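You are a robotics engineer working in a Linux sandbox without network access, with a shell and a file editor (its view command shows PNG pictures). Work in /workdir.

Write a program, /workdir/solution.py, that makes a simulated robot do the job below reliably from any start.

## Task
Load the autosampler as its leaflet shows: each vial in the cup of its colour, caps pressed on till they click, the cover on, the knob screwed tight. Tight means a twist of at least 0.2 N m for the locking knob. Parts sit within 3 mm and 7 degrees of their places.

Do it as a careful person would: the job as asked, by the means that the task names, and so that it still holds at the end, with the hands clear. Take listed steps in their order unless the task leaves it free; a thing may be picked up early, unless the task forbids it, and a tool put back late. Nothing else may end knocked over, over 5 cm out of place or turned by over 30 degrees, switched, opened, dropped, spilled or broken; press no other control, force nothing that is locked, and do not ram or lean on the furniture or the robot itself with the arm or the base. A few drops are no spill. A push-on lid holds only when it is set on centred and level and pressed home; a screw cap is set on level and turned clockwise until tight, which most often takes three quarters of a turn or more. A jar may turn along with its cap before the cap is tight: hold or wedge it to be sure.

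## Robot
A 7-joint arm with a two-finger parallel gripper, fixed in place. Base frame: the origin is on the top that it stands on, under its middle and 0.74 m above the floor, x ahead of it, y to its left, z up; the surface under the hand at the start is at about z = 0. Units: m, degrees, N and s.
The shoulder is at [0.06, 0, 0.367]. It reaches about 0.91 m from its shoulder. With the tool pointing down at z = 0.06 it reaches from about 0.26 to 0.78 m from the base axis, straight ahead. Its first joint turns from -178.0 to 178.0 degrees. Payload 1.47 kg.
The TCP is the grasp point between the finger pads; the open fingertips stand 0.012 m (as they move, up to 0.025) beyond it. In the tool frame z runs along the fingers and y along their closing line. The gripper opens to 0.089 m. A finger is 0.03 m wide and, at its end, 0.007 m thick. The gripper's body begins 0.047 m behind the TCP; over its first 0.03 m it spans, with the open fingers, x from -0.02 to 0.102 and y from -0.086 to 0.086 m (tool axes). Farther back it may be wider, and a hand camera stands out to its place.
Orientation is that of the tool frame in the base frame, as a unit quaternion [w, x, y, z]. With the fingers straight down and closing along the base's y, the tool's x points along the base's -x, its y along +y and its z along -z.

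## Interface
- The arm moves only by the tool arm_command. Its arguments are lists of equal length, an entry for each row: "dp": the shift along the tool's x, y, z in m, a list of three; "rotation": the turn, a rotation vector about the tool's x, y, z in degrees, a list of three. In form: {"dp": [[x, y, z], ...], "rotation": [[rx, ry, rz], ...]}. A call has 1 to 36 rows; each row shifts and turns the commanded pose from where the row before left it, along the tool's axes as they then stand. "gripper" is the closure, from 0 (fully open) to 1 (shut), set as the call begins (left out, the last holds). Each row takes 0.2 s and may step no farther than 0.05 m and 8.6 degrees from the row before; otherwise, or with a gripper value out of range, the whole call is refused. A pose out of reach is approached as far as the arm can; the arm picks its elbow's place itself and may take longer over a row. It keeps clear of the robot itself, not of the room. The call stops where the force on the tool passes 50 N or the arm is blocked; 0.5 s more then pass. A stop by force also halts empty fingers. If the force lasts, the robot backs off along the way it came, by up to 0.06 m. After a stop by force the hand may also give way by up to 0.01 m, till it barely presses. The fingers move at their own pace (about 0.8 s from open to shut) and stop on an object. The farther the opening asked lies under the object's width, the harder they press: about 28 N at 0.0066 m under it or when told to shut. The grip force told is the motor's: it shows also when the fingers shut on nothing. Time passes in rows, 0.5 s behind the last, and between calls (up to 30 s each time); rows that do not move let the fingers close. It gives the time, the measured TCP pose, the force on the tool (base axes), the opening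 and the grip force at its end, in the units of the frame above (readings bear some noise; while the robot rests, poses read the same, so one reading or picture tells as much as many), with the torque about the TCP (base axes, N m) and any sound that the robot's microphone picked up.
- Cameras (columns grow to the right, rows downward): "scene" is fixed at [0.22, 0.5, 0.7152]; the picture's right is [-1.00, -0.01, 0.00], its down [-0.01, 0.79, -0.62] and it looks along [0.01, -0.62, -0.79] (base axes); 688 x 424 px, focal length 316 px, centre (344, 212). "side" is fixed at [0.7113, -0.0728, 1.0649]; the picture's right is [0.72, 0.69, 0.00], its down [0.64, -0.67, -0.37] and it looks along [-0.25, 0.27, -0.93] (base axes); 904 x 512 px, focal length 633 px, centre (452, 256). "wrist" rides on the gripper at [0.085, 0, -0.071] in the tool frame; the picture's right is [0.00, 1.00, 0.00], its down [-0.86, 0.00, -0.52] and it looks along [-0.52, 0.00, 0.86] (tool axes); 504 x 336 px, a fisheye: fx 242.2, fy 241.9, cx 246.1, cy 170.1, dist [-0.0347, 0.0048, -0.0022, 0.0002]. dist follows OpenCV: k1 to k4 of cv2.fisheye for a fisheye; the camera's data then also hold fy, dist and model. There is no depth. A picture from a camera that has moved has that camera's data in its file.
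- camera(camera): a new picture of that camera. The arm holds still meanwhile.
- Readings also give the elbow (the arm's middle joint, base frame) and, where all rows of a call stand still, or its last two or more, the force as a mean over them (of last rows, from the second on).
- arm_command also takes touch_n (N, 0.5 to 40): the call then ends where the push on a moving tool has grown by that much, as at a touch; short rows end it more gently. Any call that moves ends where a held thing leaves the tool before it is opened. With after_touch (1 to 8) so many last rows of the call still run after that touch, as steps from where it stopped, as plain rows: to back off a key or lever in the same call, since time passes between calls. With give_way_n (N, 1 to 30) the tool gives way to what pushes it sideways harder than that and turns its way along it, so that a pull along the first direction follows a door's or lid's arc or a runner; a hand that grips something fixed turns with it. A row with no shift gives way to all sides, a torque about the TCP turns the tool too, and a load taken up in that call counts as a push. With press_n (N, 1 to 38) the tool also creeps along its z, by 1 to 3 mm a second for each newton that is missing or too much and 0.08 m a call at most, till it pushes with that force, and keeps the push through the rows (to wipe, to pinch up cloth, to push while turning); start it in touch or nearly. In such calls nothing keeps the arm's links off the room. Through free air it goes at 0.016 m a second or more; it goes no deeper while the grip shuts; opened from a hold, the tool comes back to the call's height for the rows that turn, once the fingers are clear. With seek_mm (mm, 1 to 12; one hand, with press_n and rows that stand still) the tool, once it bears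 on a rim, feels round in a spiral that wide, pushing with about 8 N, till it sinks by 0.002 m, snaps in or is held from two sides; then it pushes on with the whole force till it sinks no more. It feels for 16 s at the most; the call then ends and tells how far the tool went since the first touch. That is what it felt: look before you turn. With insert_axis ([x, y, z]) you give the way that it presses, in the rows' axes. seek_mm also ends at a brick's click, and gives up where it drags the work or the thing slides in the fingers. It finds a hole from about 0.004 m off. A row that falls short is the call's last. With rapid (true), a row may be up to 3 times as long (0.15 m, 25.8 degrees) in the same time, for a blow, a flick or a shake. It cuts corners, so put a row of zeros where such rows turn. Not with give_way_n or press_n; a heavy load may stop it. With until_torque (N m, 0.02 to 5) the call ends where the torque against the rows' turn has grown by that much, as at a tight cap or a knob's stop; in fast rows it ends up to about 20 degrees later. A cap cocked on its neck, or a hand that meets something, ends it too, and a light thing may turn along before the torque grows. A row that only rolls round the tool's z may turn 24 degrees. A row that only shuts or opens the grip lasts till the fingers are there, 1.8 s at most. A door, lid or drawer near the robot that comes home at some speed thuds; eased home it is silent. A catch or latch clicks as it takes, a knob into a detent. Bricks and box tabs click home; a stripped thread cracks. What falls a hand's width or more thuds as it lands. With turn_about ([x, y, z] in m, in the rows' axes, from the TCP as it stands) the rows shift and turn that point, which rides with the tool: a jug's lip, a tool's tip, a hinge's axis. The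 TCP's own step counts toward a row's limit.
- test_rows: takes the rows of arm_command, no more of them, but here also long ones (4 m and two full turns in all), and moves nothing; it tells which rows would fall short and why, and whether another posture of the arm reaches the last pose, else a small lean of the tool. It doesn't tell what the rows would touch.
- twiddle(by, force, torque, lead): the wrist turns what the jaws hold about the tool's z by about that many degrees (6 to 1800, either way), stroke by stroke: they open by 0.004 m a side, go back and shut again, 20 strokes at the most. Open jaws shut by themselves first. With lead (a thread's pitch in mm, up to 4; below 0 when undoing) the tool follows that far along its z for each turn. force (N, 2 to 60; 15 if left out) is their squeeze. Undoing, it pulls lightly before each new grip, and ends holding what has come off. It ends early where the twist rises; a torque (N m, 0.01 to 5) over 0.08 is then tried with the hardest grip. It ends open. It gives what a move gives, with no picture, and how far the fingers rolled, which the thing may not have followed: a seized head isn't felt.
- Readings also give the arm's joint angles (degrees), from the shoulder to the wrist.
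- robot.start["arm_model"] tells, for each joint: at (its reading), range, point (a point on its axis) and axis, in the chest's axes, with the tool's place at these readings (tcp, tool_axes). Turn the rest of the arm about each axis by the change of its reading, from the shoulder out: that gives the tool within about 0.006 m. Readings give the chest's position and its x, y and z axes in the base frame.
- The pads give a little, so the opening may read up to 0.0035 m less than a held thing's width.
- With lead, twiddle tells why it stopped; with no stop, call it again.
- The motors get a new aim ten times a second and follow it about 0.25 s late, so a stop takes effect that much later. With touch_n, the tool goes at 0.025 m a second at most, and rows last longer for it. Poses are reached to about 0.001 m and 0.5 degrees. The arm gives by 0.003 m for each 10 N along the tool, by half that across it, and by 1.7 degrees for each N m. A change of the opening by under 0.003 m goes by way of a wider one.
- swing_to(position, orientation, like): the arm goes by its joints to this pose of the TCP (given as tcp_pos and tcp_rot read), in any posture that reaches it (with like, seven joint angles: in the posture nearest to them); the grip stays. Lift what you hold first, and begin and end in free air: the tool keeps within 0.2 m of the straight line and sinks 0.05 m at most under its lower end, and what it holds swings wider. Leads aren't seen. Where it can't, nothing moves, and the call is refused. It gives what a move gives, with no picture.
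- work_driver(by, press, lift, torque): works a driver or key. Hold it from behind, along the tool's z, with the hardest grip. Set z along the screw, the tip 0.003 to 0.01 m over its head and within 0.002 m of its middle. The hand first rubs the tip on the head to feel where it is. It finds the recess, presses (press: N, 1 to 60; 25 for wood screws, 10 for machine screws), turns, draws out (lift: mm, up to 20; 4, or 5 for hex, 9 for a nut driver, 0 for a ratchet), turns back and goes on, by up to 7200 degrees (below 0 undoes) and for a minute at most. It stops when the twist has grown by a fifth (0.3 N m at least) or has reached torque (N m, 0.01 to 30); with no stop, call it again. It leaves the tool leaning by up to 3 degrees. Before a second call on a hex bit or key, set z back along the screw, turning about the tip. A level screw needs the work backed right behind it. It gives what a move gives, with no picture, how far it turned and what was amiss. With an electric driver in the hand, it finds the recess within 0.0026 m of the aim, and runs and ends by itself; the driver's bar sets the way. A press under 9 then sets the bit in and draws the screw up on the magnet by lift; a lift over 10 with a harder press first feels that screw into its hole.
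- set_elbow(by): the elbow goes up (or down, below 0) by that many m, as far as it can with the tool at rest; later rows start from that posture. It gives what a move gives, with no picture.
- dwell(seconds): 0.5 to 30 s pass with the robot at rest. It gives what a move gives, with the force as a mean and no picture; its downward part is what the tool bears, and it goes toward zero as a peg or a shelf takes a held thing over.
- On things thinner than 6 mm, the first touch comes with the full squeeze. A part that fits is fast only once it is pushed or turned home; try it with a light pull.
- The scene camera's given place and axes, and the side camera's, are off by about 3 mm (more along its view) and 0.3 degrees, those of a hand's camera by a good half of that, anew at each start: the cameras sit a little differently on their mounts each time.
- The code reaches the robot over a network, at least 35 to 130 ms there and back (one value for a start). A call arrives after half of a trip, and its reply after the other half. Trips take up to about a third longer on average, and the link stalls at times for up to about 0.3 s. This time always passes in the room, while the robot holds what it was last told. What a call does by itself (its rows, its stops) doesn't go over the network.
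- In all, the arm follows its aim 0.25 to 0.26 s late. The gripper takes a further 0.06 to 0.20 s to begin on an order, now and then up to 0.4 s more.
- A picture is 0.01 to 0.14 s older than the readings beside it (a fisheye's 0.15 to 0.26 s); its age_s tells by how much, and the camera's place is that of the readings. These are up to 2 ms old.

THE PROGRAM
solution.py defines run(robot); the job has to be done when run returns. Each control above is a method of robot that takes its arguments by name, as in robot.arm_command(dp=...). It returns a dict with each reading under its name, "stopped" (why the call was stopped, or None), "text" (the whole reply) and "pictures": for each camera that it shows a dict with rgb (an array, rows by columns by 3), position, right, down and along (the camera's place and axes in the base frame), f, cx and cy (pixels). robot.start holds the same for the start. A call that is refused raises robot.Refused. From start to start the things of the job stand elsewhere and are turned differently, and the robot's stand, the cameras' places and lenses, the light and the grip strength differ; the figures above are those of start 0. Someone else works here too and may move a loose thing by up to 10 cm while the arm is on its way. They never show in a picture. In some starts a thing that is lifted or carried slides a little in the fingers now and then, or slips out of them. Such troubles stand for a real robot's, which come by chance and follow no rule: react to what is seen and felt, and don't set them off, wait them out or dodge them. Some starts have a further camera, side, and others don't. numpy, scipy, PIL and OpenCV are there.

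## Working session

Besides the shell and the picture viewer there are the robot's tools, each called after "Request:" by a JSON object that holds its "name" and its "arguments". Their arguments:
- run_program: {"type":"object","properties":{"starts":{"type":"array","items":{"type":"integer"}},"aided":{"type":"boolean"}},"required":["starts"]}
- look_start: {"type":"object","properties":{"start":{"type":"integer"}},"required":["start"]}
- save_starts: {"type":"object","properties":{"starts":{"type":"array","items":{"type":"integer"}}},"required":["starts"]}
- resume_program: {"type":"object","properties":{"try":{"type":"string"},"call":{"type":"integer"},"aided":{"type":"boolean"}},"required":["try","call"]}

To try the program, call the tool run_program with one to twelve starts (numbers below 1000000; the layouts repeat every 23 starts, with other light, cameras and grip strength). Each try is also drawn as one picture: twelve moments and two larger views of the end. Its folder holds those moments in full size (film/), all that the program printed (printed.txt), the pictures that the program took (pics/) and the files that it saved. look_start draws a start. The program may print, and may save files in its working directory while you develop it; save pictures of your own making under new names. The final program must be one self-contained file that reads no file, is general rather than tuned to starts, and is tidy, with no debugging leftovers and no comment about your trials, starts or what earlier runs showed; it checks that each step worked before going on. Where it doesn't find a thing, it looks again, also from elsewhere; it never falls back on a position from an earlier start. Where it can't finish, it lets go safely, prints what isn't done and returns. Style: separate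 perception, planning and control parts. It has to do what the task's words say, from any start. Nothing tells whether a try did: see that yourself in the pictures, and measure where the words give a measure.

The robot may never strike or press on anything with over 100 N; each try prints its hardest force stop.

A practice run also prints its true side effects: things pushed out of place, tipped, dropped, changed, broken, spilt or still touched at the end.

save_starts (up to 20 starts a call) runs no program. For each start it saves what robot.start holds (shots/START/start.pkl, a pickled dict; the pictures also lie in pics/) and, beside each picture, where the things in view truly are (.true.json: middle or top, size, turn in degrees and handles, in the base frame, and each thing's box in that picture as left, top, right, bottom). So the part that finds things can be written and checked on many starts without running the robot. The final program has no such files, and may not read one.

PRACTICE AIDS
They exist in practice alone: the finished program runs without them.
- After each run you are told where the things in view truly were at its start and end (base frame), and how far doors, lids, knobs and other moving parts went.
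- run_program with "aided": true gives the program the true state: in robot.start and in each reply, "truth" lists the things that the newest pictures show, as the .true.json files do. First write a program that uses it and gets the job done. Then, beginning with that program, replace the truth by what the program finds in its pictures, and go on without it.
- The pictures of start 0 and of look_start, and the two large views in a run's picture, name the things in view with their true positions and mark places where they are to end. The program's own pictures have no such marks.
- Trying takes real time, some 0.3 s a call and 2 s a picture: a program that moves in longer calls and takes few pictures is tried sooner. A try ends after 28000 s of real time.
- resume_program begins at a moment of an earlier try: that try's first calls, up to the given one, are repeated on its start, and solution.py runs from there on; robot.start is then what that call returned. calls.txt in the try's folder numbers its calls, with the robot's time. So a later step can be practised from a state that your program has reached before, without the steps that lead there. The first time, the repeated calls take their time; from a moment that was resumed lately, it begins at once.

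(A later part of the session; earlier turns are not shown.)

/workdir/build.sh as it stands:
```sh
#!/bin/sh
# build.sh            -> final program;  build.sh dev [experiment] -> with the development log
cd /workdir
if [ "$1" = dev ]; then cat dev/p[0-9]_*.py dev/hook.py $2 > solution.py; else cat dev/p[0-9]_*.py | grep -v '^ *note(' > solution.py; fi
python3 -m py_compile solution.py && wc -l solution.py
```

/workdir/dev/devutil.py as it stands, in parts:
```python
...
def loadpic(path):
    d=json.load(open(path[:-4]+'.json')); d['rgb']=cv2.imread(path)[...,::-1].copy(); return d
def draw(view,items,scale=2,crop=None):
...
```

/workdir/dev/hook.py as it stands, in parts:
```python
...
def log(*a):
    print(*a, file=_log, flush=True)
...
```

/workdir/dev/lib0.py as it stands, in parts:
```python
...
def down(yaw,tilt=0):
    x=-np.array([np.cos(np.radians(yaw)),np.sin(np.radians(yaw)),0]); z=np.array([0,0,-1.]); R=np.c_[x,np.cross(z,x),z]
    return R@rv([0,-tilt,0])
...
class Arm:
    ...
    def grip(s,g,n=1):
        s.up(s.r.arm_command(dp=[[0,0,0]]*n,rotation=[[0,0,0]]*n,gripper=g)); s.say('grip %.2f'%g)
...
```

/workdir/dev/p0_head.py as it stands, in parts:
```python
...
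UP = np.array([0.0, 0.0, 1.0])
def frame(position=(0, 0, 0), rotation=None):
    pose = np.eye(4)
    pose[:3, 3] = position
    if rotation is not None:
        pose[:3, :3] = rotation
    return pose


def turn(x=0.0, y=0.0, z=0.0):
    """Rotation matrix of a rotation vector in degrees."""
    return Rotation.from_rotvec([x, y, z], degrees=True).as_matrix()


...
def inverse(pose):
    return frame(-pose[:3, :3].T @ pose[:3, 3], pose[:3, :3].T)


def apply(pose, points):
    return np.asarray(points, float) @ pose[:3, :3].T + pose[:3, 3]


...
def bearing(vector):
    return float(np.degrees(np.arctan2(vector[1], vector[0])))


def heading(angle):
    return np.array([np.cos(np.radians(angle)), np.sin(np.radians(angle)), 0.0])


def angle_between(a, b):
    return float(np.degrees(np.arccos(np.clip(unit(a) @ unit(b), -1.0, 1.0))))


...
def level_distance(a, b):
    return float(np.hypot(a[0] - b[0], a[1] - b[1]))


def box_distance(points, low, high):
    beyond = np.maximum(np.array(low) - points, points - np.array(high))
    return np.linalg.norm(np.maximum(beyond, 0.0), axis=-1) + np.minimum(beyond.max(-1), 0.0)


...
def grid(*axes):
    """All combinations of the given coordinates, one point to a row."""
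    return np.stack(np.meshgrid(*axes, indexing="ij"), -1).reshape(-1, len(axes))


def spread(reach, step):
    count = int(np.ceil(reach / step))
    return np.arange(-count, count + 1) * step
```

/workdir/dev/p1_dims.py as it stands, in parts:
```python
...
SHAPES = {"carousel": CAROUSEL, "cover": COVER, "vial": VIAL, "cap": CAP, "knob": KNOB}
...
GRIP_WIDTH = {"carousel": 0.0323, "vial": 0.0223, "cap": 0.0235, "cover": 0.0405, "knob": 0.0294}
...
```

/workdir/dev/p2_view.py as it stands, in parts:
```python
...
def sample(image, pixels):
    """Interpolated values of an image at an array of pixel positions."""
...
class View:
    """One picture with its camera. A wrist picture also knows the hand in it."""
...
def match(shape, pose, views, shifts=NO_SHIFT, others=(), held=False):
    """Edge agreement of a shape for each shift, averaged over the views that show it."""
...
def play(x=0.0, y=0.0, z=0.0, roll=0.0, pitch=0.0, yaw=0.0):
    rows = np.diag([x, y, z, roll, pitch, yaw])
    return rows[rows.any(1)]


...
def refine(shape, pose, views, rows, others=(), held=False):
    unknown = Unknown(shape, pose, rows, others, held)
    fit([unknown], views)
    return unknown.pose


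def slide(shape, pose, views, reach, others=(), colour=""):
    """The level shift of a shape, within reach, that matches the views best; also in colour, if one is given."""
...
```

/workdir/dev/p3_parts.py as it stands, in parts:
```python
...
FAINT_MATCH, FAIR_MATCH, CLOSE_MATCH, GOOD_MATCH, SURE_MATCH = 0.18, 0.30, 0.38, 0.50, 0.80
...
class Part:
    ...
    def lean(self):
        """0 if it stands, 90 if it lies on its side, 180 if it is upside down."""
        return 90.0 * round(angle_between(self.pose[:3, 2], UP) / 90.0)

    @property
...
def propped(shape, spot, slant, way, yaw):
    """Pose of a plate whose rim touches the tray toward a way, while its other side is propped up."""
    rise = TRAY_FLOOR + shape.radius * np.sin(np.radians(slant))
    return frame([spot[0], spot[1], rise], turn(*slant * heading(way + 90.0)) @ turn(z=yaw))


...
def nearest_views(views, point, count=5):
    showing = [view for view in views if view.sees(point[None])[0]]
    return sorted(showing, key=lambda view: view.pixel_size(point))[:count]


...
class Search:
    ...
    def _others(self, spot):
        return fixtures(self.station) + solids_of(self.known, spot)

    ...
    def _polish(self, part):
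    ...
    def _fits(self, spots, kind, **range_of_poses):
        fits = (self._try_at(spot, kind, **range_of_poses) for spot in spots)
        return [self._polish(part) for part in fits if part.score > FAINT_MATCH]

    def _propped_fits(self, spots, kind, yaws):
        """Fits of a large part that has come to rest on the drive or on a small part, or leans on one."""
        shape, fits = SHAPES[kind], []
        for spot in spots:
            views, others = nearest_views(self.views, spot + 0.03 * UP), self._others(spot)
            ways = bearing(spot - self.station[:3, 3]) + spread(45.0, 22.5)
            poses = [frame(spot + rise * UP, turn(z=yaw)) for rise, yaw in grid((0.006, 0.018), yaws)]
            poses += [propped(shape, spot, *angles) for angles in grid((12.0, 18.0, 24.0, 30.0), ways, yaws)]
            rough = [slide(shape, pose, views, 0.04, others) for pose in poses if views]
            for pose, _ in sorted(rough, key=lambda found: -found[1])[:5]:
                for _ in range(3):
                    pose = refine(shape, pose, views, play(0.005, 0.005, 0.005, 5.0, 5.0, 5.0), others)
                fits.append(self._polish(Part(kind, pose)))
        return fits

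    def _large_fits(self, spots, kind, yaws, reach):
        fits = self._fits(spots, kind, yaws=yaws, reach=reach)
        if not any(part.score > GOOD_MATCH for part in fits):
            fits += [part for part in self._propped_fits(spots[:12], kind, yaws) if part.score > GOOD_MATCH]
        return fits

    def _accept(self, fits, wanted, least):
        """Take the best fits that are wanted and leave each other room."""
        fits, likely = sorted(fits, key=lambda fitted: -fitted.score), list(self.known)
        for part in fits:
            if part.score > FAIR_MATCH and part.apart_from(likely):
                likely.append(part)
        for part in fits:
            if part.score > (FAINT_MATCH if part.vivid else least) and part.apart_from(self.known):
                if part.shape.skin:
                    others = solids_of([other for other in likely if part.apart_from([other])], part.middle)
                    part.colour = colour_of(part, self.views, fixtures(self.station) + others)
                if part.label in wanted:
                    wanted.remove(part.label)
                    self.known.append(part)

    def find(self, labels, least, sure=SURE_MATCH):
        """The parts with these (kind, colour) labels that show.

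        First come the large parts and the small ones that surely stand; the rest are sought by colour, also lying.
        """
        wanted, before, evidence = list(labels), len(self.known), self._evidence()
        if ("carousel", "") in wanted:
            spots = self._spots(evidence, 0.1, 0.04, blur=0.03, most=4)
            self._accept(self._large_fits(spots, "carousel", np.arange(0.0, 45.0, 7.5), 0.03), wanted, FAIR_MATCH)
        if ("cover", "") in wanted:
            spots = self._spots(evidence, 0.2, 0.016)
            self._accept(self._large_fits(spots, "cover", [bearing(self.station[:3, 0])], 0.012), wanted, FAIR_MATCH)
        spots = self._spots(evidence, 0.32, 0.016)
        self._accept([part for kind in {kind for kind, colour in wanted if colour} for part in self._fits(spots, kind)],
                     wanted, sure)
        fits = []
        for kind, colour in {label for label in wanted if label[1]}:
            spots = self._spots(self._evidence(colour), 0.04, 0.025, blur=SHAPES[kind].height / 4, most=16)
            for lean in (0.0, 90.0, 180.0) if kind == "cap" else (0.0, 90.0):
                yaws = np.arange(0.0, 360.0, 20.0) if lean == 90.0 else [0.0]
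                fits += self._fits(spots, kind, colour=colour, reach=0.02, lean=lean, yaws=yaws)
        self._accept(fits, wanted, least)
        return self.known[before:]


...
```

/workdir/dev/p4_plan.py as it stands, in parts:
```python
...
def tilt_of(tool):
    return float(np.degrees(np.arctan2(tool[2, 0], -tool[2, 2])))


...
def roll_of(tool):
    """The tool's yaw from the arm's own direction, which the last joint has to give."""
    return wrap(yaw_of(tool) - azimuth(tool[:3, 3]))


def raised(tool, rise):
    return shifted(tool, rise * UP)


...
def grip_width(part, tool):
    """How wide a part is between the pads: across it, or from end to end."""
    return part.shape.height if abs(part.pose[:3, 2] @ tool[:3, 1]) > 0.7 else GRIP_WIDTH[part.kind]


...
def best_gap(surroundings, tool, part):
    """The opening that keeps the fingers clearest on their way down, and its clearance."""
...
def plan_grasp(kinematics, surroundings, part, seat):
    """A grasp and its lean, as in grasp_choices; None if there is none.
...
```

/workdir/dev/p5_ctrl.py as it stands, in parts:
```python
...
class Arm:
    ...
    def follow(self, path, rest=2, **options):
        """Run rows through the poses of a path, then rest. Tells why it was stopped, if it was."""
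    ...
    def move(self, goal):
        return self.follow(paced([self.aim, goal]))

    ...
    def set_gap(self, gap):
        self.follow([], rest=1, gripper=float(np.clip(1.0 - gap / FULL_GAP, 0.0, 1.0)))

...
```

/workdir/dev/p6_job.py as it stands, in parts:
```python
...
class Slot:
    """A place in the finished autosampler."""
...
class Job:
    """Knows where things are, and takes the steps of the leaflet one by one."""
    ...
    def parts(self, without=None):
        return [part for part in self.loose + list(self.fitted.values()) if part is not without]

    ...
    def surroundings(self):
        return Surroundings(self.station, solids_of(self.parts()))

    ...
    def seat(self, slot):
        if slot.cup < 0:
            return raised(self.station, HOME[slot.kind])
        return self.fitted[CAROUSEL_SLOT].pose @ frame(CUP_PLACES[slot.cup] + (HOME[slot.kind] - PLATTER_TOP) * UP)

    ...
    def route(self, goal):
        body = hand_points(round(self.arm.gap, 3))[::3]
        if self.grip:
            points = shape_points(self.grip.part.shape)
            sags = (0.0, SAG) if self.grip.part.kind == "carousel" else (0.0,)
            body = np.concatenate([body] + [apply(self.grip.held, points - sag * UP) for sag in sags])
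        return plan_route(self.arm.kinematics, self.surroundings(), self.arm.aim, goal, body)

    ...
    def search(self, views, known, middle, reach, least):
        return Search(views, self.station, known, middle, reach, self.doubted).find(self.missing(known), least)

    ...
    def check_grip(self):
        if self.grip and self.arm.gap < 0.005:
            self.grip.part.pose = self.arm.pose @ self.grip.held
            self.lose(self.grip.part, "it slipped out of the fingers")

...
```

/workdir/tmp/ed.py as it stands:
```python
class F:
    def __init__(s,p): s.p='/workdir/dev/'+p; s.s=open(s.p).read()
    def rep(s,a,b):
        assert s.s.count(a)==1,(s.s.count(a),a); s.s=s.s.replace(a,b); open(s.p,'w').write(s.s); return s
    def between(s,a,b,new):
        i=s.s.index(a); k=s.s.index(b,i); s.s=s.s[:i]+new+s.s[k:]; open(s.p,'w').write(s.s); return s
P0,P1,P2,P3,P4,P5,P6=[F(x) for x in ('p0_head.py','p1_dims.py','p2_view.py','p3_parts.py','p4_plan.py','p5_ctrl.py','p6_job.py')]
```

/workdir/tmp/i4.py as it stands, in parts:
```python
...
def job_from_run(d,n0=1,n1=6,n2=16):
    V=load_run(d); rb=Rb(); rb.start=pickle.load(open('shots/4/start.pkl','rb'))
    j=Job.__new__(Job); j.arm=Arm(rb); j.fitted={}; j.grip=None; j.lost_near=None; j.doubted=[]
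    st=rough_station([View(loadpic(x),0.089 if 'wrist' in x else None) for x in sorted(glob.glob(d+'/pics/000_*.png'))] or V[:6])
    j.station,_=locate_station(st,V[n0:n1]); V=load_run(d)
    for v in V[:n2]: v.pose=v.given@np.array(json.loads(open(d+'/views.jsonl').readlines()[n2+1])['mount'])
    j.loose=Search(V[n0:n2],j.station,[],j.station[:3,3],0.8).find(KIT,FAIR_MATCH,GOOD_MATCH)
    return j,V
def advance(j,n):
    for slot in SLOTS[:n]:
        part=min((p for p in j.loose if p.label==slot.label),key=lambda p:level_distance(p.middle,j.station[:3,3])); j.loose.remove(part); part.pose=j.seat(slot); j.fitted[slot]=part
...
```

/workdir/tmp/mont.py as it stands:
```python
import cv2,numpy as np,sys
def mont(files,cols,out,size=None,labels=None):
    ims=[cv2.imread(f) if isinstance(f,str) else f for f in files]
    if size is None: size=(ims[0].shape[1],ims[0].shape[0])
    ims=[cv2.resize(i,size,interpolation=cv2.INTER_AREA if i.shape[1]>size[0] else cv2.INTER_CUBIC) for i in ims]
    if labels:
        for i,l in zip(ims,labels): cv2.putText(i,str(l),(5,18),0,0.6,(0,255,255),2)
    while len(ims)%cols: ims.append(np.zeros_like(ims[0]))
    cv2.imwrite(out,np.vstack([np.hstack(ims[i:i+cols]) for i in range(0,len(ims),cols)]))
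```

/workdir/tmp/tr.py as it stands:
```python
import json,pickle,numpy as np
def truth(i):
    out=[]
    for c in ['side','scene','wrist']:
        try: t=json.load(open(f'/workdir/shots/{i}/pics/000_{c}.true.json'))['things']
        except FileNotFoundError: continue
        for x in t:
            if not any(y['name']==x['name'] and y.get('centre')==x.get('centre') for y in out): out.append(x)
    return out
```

View /workdir/tmp/m1.png

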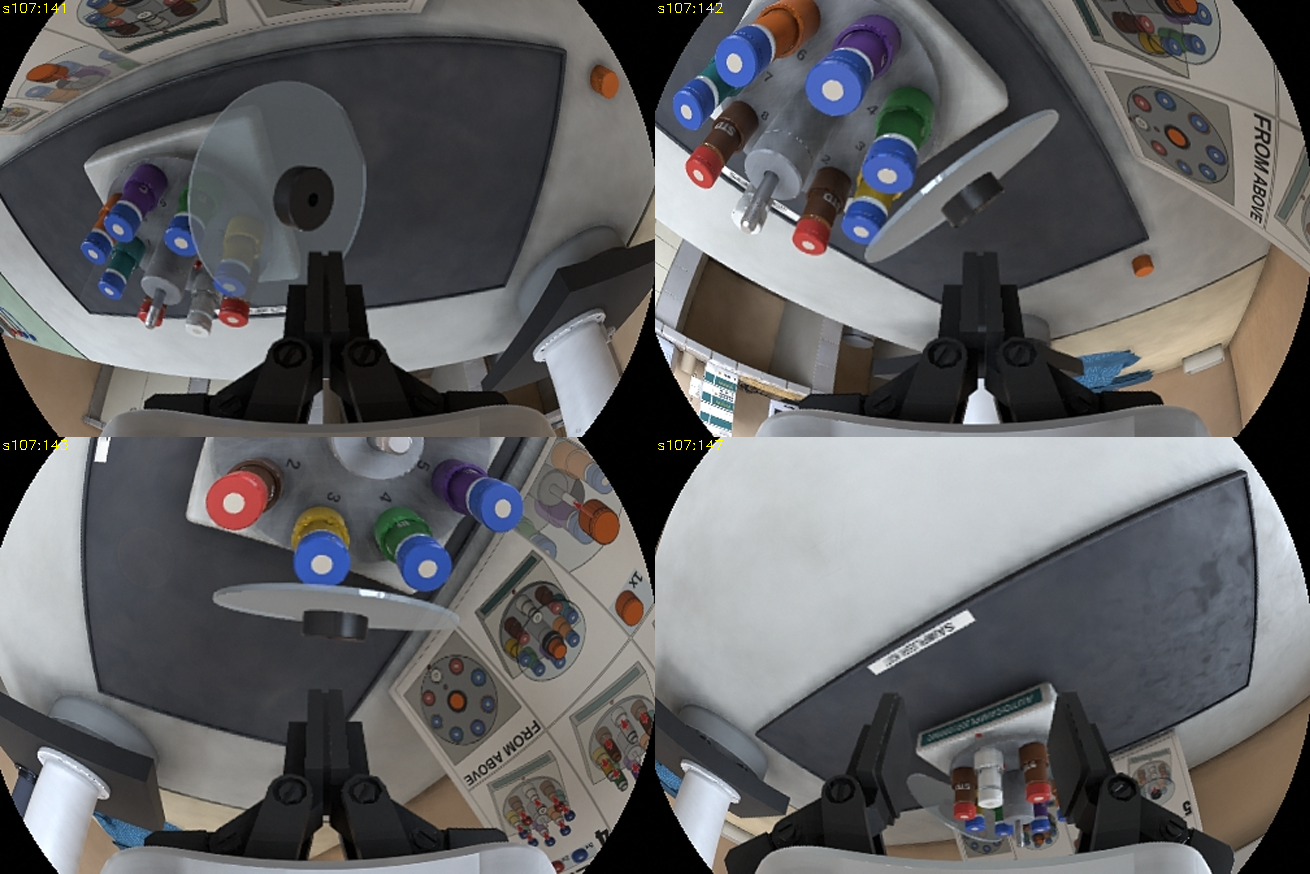

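```bash
cd /workdir; sleep 330; cat tmp/d1.out
```

```text
1 t 32 33 st 0.69 [-0.7  0.7] -0.3 err 1.6 cy -0.0 n 16 min 0.60 miss [] bad []
0 t 45 46 st 0.66 [0.9 0.2] 0.2 err 1.5 cy 0.0 n 16 min 0.38 miss [] bad []
2 t 29 30 st 0.75 [ 0.3 -0.7] -0.1 err 1.3 cy 0.4 n 16 min 0.54 miss [] bad []
3 t 30 31 st 0.81 [-0.8 -0. ] -0.2 err 1.5 cy -0.1 n 16 min 0.59 miss [] bad []
4 t 43 45 st 0.80 [-1.2  0.2] -0.1 err 1.7 cy -0.0 n 16 min 0.40 miss [] bad []
5 t 39 40 st 0.66 [ 0.9 -0.6] 0.0 err 1.6 cy 0.2 n 16 min 0.44 miss [] bad []
7 t 33 34 st 0.64 [0.2 0.4] -0.0 err 1.0 cy 0.0 n 16 min 0.60 miss [] bad []
6 t 47 48 st 0.76 [-0.3  0.7] -0.2 err 2.5 cy -0.1 n 16 min 0.31 miss [] bad []
8 t 33 35 st 0.72 [-1.   0.2] -0.2 err 1.3 cy -0.0 n 16 min 0.55 miss [] bad []
9 t 30 32 st 0.79 [0.6 0.3] -0.1 err 1.4 cy -0.0 n 16 min 0.52 miss [] bad []
10 t 31 32 st 0.68 [0.5 0.2] 0.1 err 1.2 cy 0.0 n 16 min 0.58 miss [] bad []
11 t 42 43 st 0.82 [-0.9  0.6] 0.0 err 1.9 cy -0.1 n 16 min 0.50 miss [] bad []
12 t 35 36 st 0.68 [-1.   1.2] -0.1 err 2.0 cy -0.3 n 16 min 0.53 miss [] bad []
13 t 44 46 st 0.76 [ 0.2 -0.9] 0.1 err 1.9 cy -0.0 n 16 min 0.40 miss [] bad []
14 t 53 54 st 0.65 [-1.7 -0.7] 0.3 err 2.7 cy 0.3 n 16 min 0.38 miss [] bad []
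15 t 32 33 st 0.77 [ 0.8 -0.1] -0.0 err 1.1 cy -0.0 n 16 min 0.57 miss [] bad []
17 t 32 33 st 0.80 [0.4 0.6] -0.1 err 1.8 cy -0.0 n 16 min 0.53 miss [] bad []
16 t 33 35 st 0.79 [-0.8  0.4] 0.0 err 1.3 cy -0.3 n 16 min 0.56 miss [] bad []
```

```bash
cd /workdir; cat > tmp/j4.py <<'E'
exec(open('/workdir/dev/devutil.py').read())
import re
from collections import defaultdict
new=edge_agreement
def old(view, pixels, normals):
    doubled = np.stack([normals[:, 0] ** 2 - normals[:, 1] ** 2, 2 * normals[:, 0] * normals[:, 1]], -1)
    return (sample(view.edge_field, pixels) * doubled).sum(-1).mean(-1)
R=defaultdict(list)
for d in sorted(glob.glob('runs/02[58]_start*')):
    meta=[json.loads(l) for l in open(d+'/views.jsonl')]
    f=[x for x in sorted(glob.glob(d+'/pics/*wrist.png')) if not x.endswith('000_wrist.png')][-len(meta):]
    for l in open(d+'/log.txt'):
        m=re.search(r'picture (\d+)',l)
        if m: n=int(m.group(1))
        m=re.match(r'(hover|picked|seated) (\w+ )?(vial|cap|knob|cover) was \[(.*?)\] d \[(.*?)\].*score (.*)',l)
        if m:
            p=(np.array(m.group(4).split(),float)+np.array(m.group(5).split(),float))/1e3; kind=m.group(3)
            if m.group(1)!='seated' and min(abs(p[2]),abs(p[2]-0.006))>0.0005: continue
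            v=View(loadpic(f[n-1]),meta[n-1]['gap'],np.array(meta[n-1]['mount'])); s=[]
            for fn in (old,new):
                edge_agreement=fn; s.append(float(match(SHAPES[kind],frame(p),[v],held=m.group(1)=='picked')[0]))
            R[m.group(1),kind,m.group(2)=='white '].append(s+[float(m.group(6))])
for k in sorted(R):
    a=np.array(R[k]); print(k,len(a),'logged',np.percentile(a[:,2],[0,5,50]).round(2),'old',np.percentile(a[:,0],[0,5,50]).round(2),'new',np.percentile(a[:,1],[0,5,50]).round(2))
E
OMP_NUM_THREADS=1 python3 tmp/j4.py; tail -5 tmp/d1.out
```

```text
('hover', 'cap', False) 249 logged [0.   0.83 0.9 ] old [0.58 0.84 0.9 ] new [0.58 0.83 0.9 ]
('hover', 'cap', True) 35 logged [0.77 0.8  0.9 ] old [0.77 0.79 0.91] new [0.77 0.79 0.91]
('hover', 'cover', False) 16 logged [0.91 0.92 0.93] old [0.91 0.92 0.93] new [0.91 0.92 0.93]
('hover', 'knob', False) 49 logged [0.51 0.52 0.61] old [0.51 0.52 0.61] new [0.51 0.52 0.6 ]
('hover', 'vial', False) 195 logged [0.5  0.59 0.76] old [0.52 0.59 0.76] new [0.54 0.59 0.77]
('hover', 'vial', True) 28 logged [0.6  0.62 0.77] old [0.59 0.62 0.77] new [0.58 0.61 0.73]
('picked', 'cap', False) 224 logged [0.28 0.66 0.76] old [0.21 0.47 0.7 ] new [0.22 0.47 0.71]
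('picked', 'cap', True) 32 logged [0.47 0.52 0.65] old [0.18 0.27 0.55] new [0.18 0.27 0.55]
('picked', 'cover', False) 16 logged [0.72 0.73 0.76] old [0.72 0.72 0.76] new [0.71 0.72 0.76]
('picked', 'knob', False) 19 logged [0.5  0.53 0.64] old [0.49 0.53 0.64] new [0.5  0.53 0.64]
('picked', 'vial', False) 195 logged [0.   0.64 0.76] old [0.32 0.62 0.73] new [0.31 0.61 0.72]
('picked', 'vial', True) 28 logged [0.61 0.63 0.72] old [0.43 0.48 0.71] new [0.4  0.45 0.68]
('seated', 'cap', False) 123 logged [0.09 0.71 0.79] old [0.14 0.71 0.79] new [0.14 0.71 0.79]
('seated', 'cap', True) 19 logged [0.59 0.65 0.74] old [0.59 0.65 0.74] new [0.59 0.65 0.73]
('seated', 'cover', False) 14 logged [0.84 0.85 0.88] old [0.81 0.81 0.85] new [0.81 0.81 0.85]
('seated', 'knob', False) 12 logged [0.72 0.74 0.8 ] old [0.77 0.79 0.81] new [0.77 0.79 0.82]
('seated', 'vial', False) 164 logged [0.46 0.55 0.74] old [0.3  0.35 0.51] new [0.31 0.35 0.51]
('seated', 'vial', True) 24 logged [0.5  0.51 0.68] old [0.3  0.33 0.48] new [0.31 0.35 0.48]
18 t 32 33 st 0.64 [ 0.3 -1. ] 0.0 err 1.5 cy -0.1 n 16 min 0.53 miss [] bad []
19 t 44 46 st 0.80 [0.9 0.1] -0.1 err 1.8 cy -0.1 n 16 min 0.31 miss [] bad []
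20 t 32 34 st 0.68 [-0.8 -0.7] -0.1 err 1.3 cy 0.0 n 16 min 0.58 miss [] bad []
21 t 40 42 st 0.70 [0.6 0.7] -0.1 err 1.2 cy -0.0 n 16 min 0.52 miss [] bad []
22 t 35 36 st 0.83 [-0.6 -0.5] -0.2 err 1.3 cy -0.0 n 16 min 0.57 miss [] bad []
```

```bash
cd /workdir; cat > tmp/e.py <<'E'
exec(open('tmp/ed.py').read())
P3.rep('''        """0 if it stands, 90 if it lies on its side, 180 if it is upside down."""
        return 90.0 * round(angle_between(self.pose[:3, 2], UP) / 90.0)
''','''        """0 if it stands, 90 if it lies on its side, 180 if it is upside down. A plate counts as standing."""
        return 90.0 * round(angle_between(self.pose[:3, 2], UP) / 90.0) if self.shape.skin else 0.0
''')
P3.between('    def _propped_fits','    def _accept','''    def _propped_fits(self, spots, kind, yaws):
        """Fits of a large part that has come to rest on the drive or on a small part, or leans on one."""
        shape, fits = SHAPES[kind], []
        slants = np.arange(12.0, 65.0 if kind == "cover" else 31.0, 6.0)
        round_drive = [apply(self.station, 0.125 * heading(way)) for way in range(0, 360, 30)]
        for spot in spots + [spot for spot in round_drive if box_distance(spot * (1, 1, 0), *self.extent) < 0.02]:
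            views, others = nearest_views(self.views, spot + 0.03 * UP), self._others(spot)
            ways = bearing(spot - self.station[:3, 3]) + spread(45.0, 22.5)
            poses = [frame(spot + rise * UP, turn(z=yaw)) for rise, yaw in grid((0.006, 0.018), yaws)]
            poses += [propped(shape, spot, *angles) for angles in grid(slants, ways, yaws)]
            rough = [slide(shape, pose, views, 0.04, others) for pose in poses if views]
            for pose, _ in sorted(rough, key=lambda found: -found[1])[:5]:
                for _ in range(3):
                    pose = refine(shape, pose, views, play(0.005, 0.005, 0.005, 5.0, 5.0, 5.0), others)
                fits.append(self._polish(Part(kind, pose)))
        return fits

    def _large_fits(self, spots, kind, yaws, reach):
        fits = self._fits(spots, kind, yaws=yaws, reach=reach)
        if not any(part.score > GOOD_MATCH for part in fits):
            fits += [part for part in self._propped_fits(spots[:8], kind, yaws) if part.score > GOOD_MATCH]
        return fits

''')
P3.rep(''' + [spot for spot in round_drive if box_distance(spot * (1, 1, 0), *self.extent) < 0.02]:''',''' + round_drive:''')
P3.rep('''7.5), 0.03), wanted, FAIR_MATCH)''','''7.5), 0.03), wanted, least)''')
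P3.rep('''0.012), wanted, FAIR_MATCH)''','''0.012), wanted, least)''')
E
python3 tmp/e.py
cat > tmp/j5.py <<'E'
exec(open('/workdir/tmp/i4.py').read().split("if __name__")[0])
j,V=job_from_run('runs/028_start107'); advance(j,17)
j.loose=[p for p in j.loose if p.kind!='cover']
views=[V[k-1] for k in (141,142,143)]; t=time.time()
found=j.search(views,j.parts(),np.array([0.377,-0.253,0.006]),0.24,GOOD_MATCH)
print('%.0fs'%(time.time()-t),[(str(p),round(p.score,2),p.lean,p.middle,angle_between(p.pose[:3,2],UP)) for p in found]); j.loose+=found
for p in found:
    plan=plan_grasp(j.arm.kinematics,j.surroundings(),p,j.seat(Slot('cover')))
    print('  plan',plan and (plan[0],round(roll_of(plan[0])),round(tilt_of(plan[0])),plan[1],best_gap(j.surroundings(),plan[0],p),grip_width(p,plan[0])))
cv2.imwrite('tmp/m1.png',np.hstack([draw(v,[(p.shape,p.pose) for p in found],1) for v in views]))
E
OMP_NUM_THREADS=1 python3 tmp/j5.py
```

```text
19s [('cover', 0.67, 0.0, array([ 0.39  , -0.257 ,  0.0672]), 49.48686274113135)]
  plan (array([[ 0.6566, -0.1573,  0.7376,  0.3738],
       [-0.4197, -0.8888,  0.1841, -0.261 ],
       [ 0.6267, -0.4305, -0.6496,  0.0814],
       [ 0.    ,  0.    ,  0.    ,  1.    ]]), 30, 44, None, (np.float64(0.0575), 0.006602384838597017), 0.0405)
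```

```bash
cd /workdir; cat tmp/f4.py; for r in runs/009* runs/010* runs/020* runs/021* runs/024* runs/025* runs/026* runs/027* runs/028*; do [ -f $r/log.txt ] && python3 - $r <<'E'
import sys,re
L=open(sys.argv[1]+'/log.txt').read().split('\n')
for i,l in enumerate(L):
    if l.startswith('TROUBLE') and ('slip' in l or 'slid' in l) and not any('INJECT' in x for x in L[max(0,i-8):i]):
        s=[x for x in L[:i] if x.startswith('SLOT')][-1:]
        pk=[x for x in L[:i] if x.startswith('picked')][-1]
        nx=[x for x in L[i:i+25] if x.startswith('near')][:1]
        print(sys.argv[1][5:],s,l[8:30],'|',re.search(r'was (\[.*?\])',pk).group(1),'|',re.sub(' +',' ',L[i-1])[:150],'|',re.sub(' +',' ',nx[0])[:90] if nx else '')
E
done
```

```text
# true slides of held parts and true moves of loose parts
exec(open('/workdir/dev/devutil.py').read())
for d in sys.argv[1:]:
    meta=[json.loads(l) for l in open(d+'/views.jsonl')]
    f=[x for x in sorted(glob.glob(d+'/pics/*wrist.json')) if not x.endswith('000_wrist.json')][-len(meta):]
    prev=None; out=[]; n=0; last=None
    for k,(m,x) in enumerate(zip(meta,f)):
        if not m.get('truth'): continue
        p=json.load(open(x)); p['rgb']=np.zeros((2,2,3)); t=View(p,m['gap']).tool
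        cur=None
        for o in m['truth']:
            if 'centre' not in o: continue
            l=apply(inverse(t),o['centre'])
            if abs(l[1])<0.004 and abs(l[0])<0.03 and 0<l[2]<0.05 and m['gap']<(0.028 if o['size'][0]<0.06 else 0.043) and (cur is None or l[2]<cur[1][2]): cur=(o['name'],l,o['tilt'])
        if cur and prev and cur[0]==prev[0]:
            n+=1
            if np.linalg.norm(cur[1]-prev[1])>0.0019 or abs(cur[2]-prev[2])>2: out.append(f'p{k+1} {cur[0]} d{np.round((cur[1]-prev[1])*1e3,1)} tilt {prev[2]}->{cur[2]}')
        prev=cur
        if last:
            gone=[o for o in last if 'centre' in o and o['centre'][2]<0.045 and not any('centre' in q and np.linalg.norm(np.subtract(q['centre'],o['centre']))<0.005 for q in m['truth'])]
            new=[o for o in m['truth'] if 'centre' in o and o['centre'][2]<0.045 and not any('centre' in q and np.linalg.norm(np.subtract(q['centre'],o['centre']))<0.005 for q in last)]
            for g in gone:
                for q in new:
                    if g['name']==q['name'] and level_distance(g['centre'],q['centre'])<0.12 and len(last)==len(m['truth']): out.append(f"p{k+1} MOVED {g['name']} {level_distance(g['centre'],q['centre'])*1e3:.0f}mm tilt{q['tilt']}")
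        last=m['truth']
    print(d[5:],n,'carries;','; '.join(out))
021_start47 ['SLOT white cap at cup 1'] it slipped out of the  | [215.4 -81.1  -0. ] |  #214 466.1 arm_c n9 {'touch_n': 2.0} -> [ 269.5 -254.8 45.1] r6 t-16.0 F [-0.2 -0.3 1.6] g0.0/22 q3=-10 {'stopped in row 6': "the force on the tool c | near [('white cap', 0.87, 0.0, array([ 0.28 , -0.2609, 0.012 ]))]
021_start48 ['SLOT blue cap at cup 4'] it slipped out of the  | [194.5 -47.6   6. ] |  #242 511.6 arm_c n31 -> [379.2 105.3 127.5] r-5 t-22.9 F [-0.3 1. -0.3] g0.0/19 q3=4 {'heard': 'thud', 'stopped in row 22': 'the held thing left the  | 
025_start102 ['SLOT white cap at cup 1'] it has slid in the fin | [641.3 290.2   6. ] |  before 0.2 | 
025_start102 ['SLOT white cap at cup 1'] it has slid in the fin | [269.9 311.1   6. ] |  before 0.09 | 
025_start103 ['SLOT blue cap at cup 3'] it has slid in the fin | [534.1 177.1   6. ] |  before 0.52 | 
025_start103 ['SLOT blue cap at cup 4'] it has slid in the fin | [456.1 152.6   6. ] |  before 0.4 | 
025_start108 ['SLOT blue cap at cup 3'] it has slid in the fin | [496.1 220.    6. ] |  before 0.45 | 
025_start108 ['SLOT blue cap at cup 4'] it slipped out of the  | [301.5  89.    6. ] |  #298 660.5 arm_c n28 -> [586. 64.8 143.3] r2 t-0.4 F [-0.2 0.2 -0.2] g11.3/25 q3=-28  | near []
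025_start109 ['SLOT red cap at cup 2'] it has slid in the fin | [317.4 128.9   0. ] |  before 0.48 | 
025_start109 ['SLOT blue cap at cup 6'] it has slid in the fin | [312.2  23.4   6. ] |  before 0.48 | 
025_start109 ['SLOT red cap at cup 8'] it has slid in the fin | [ 377.9 -179.8    6. ] |  before 0.54 | 
025_start110 ['SLOT blue cap at cup 3'] it has slid in the fin | [461.7  99.9   6. ] |  before 0.3 | 
025_start110 ['SLOT blue cap at cup 6'] it has slid in the fin | [419.1 254.5   0. ] |  before 0.43 | 
025_start110 ['SLOT blue cap at cup 6'] it has slid in the fin | [501.1 194.6   6. ] |  before 0.31 | 
025_start110 ['SLOT blue cap at cup 6'] it has slid in the fin | [502.5 195.1   6. ] |  before 0.44 | 
025_start111 ['SLOT white cap at cup 1'] it has slid in the fin | [ 309.1 -103.3    6. ] |  before -0.0 | 
025_start111 ['SLOT blue cap at cup 4'] it has slid in the fin | [343.9   1.8   6. ] |  before 0.24 | 
025_start111 ['SLOT blue cap at cup 6'] it slipped out of the  | [612.9 137.1  18. ] |  #369 815.5 arm_c n36 -> [607.3 133.7 126.4] r-27 t39.3 F [ 0.6 -0.7 0.7] g0.0/21 q3=-1 {'stopped in row 15': 'the held thing left the tool; the comma | near [('blue cap', 0.88, 0.0, array([0.5683, 0.1479, 0.012 ]))]
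025_start111 ['SLOT blue cap at cup 7'] it has slid in the fin | [557.  222.8   6. ] |  before 0.48 | 
025_start111 ['SLOT blue cap at cup 7'] it has slid in the fin | [631.  125.6   6. ] |  before 0.5 | 
025_start111 ['SLOT blue cap at cup 7'] it has slid in the fin | [629.9 124.2   6. ] |  before 0.35 | 
027_start108 ['SLOT carousel'] it slipped out of the  | [734.3 242.8   6. ] |  #47 154.5 arm_c n3 {'press_n': 8.0, 'seek_mm': 4.0} -> [582.6 120.8 169.5] r10 t1.0 F [1.2 0.5 7.9] g0.2/21 q3=10 {'the tool went since the first tou | near []
028_start101 ['SLOT blue cap at cup 6'] it slipped out of the  | [198.6 168.2   6. ] |  #337 759.8 arm_c n31 -> [154.6 311.9 149.5] r-9 t-7.7 F [0.2 0.4 0. ] g0.3/17 q3=54 {'heard': 'thud', 'stopped in row 20': 'the held thing left the t | near [('blue cap', 0.78, 0.0, array([0.3174, 0.3449, 0.012 ]))]
028_start108 ['SLOT blue cap at cup 7'] it has slid in the fin | [469.1 351.2   0. ] |  before 0.15 | 
028_start110 ['SLOT blue cap at cup 4'] it has slid in the fin | [413.9  40.2   6. ] |  before 0.21 | 
028_start111 ['SLOT blue cap at cup 4'] it has slid in the fin | [350.1   0.7   6. ] |  before 0.03 | 
028_start48 ['SLOT blue cap at cup 4'] it slipped out of the  | [194.2 -48.1   6. ] |  #275 602.1 arm_c n32 -> [193.4 -48.2 122.6] r-3 t-22.1 F [-0.7 -0.2 -0.3] g0.1/19 q3=-13 {'stopped in row 10': 'the held thing left the tool; the com | near [('blue cap', 0.85, 0.0, array([ 0.1858, -0.0442, 0.012 ]))]
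028_start48 ['SLOT blue cap at cup 7'] it slipped out of the  | [583.  130.9  12. ] |  #417 901.9 arm_c n3 -> [613.8 113.6 61.1] r-72 t-38.0 F [ 0.8 0.2 -0.2] g0.0/20 q3=-27 {'stopped in row 2': 'the held thing left the tool; the comman | near [('blue cap', 0.62, 0.0, array([0.6218, 0.0882, 0.006 ]))]
028_start48 ['SLOT blue cap at cup 7'] it has slid in the fin | [598.9 140.9   0. ] |  before 0.11 | Traceback (most recent call last):
  File "<stdin>", line 6, in <module>
IndexError: list index out of range
```

```bash
cd /workdir; cat > dev/e12.py <<'E'

# ---- stress test: my own drops, anywhere on the way, of the white cap and the cover
_rng = np.random.default_rng()
DROPS = {("cap", "white"): 2, ("cover", ""): 3}
_go, _fill = Job.go, Job.fill
_dropped = Counter()
def _go_dropping(self, goal):
    part = self.grip and self.grip.part
    if part and _dropped[part.label] < DROPS.get(part.label, 0) and goal[2, 3] > 0.12 and level_distance(goal[:3, 3], self.station[:3, 3]) < 0.1:
        path = self.route(goal) or []
        low, high = (0.097, 1.0) if part.colour else (0.03, 0.17)
        ks = [k for k, t in enumerate(path) if k > 4 and low < level_distance(t[:3, 3], self.station[:3, 3]) < high]
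        if ks:
            k = _rng.choice(ks); _dropped[part.label] += 1
            self.arm.follow(path[:k + 1])
            log("INJECT DROP", part, np.round(apply(inverse(self.station), self.arm.pose[:3, 3]) * 1e3))
            self.arm.set_gap(GRIP_WIDTH[part.kind] + 0.02); self.arm.move(raised(self.arm.aim, 0.03)); self.arm.set_gap(0.0)
            self.check_grip()
    _go(self, goal)
Job.go = _go_dropping
E
sh build.sh dev dev/e12.py
```

```text
1966 solution.py
```

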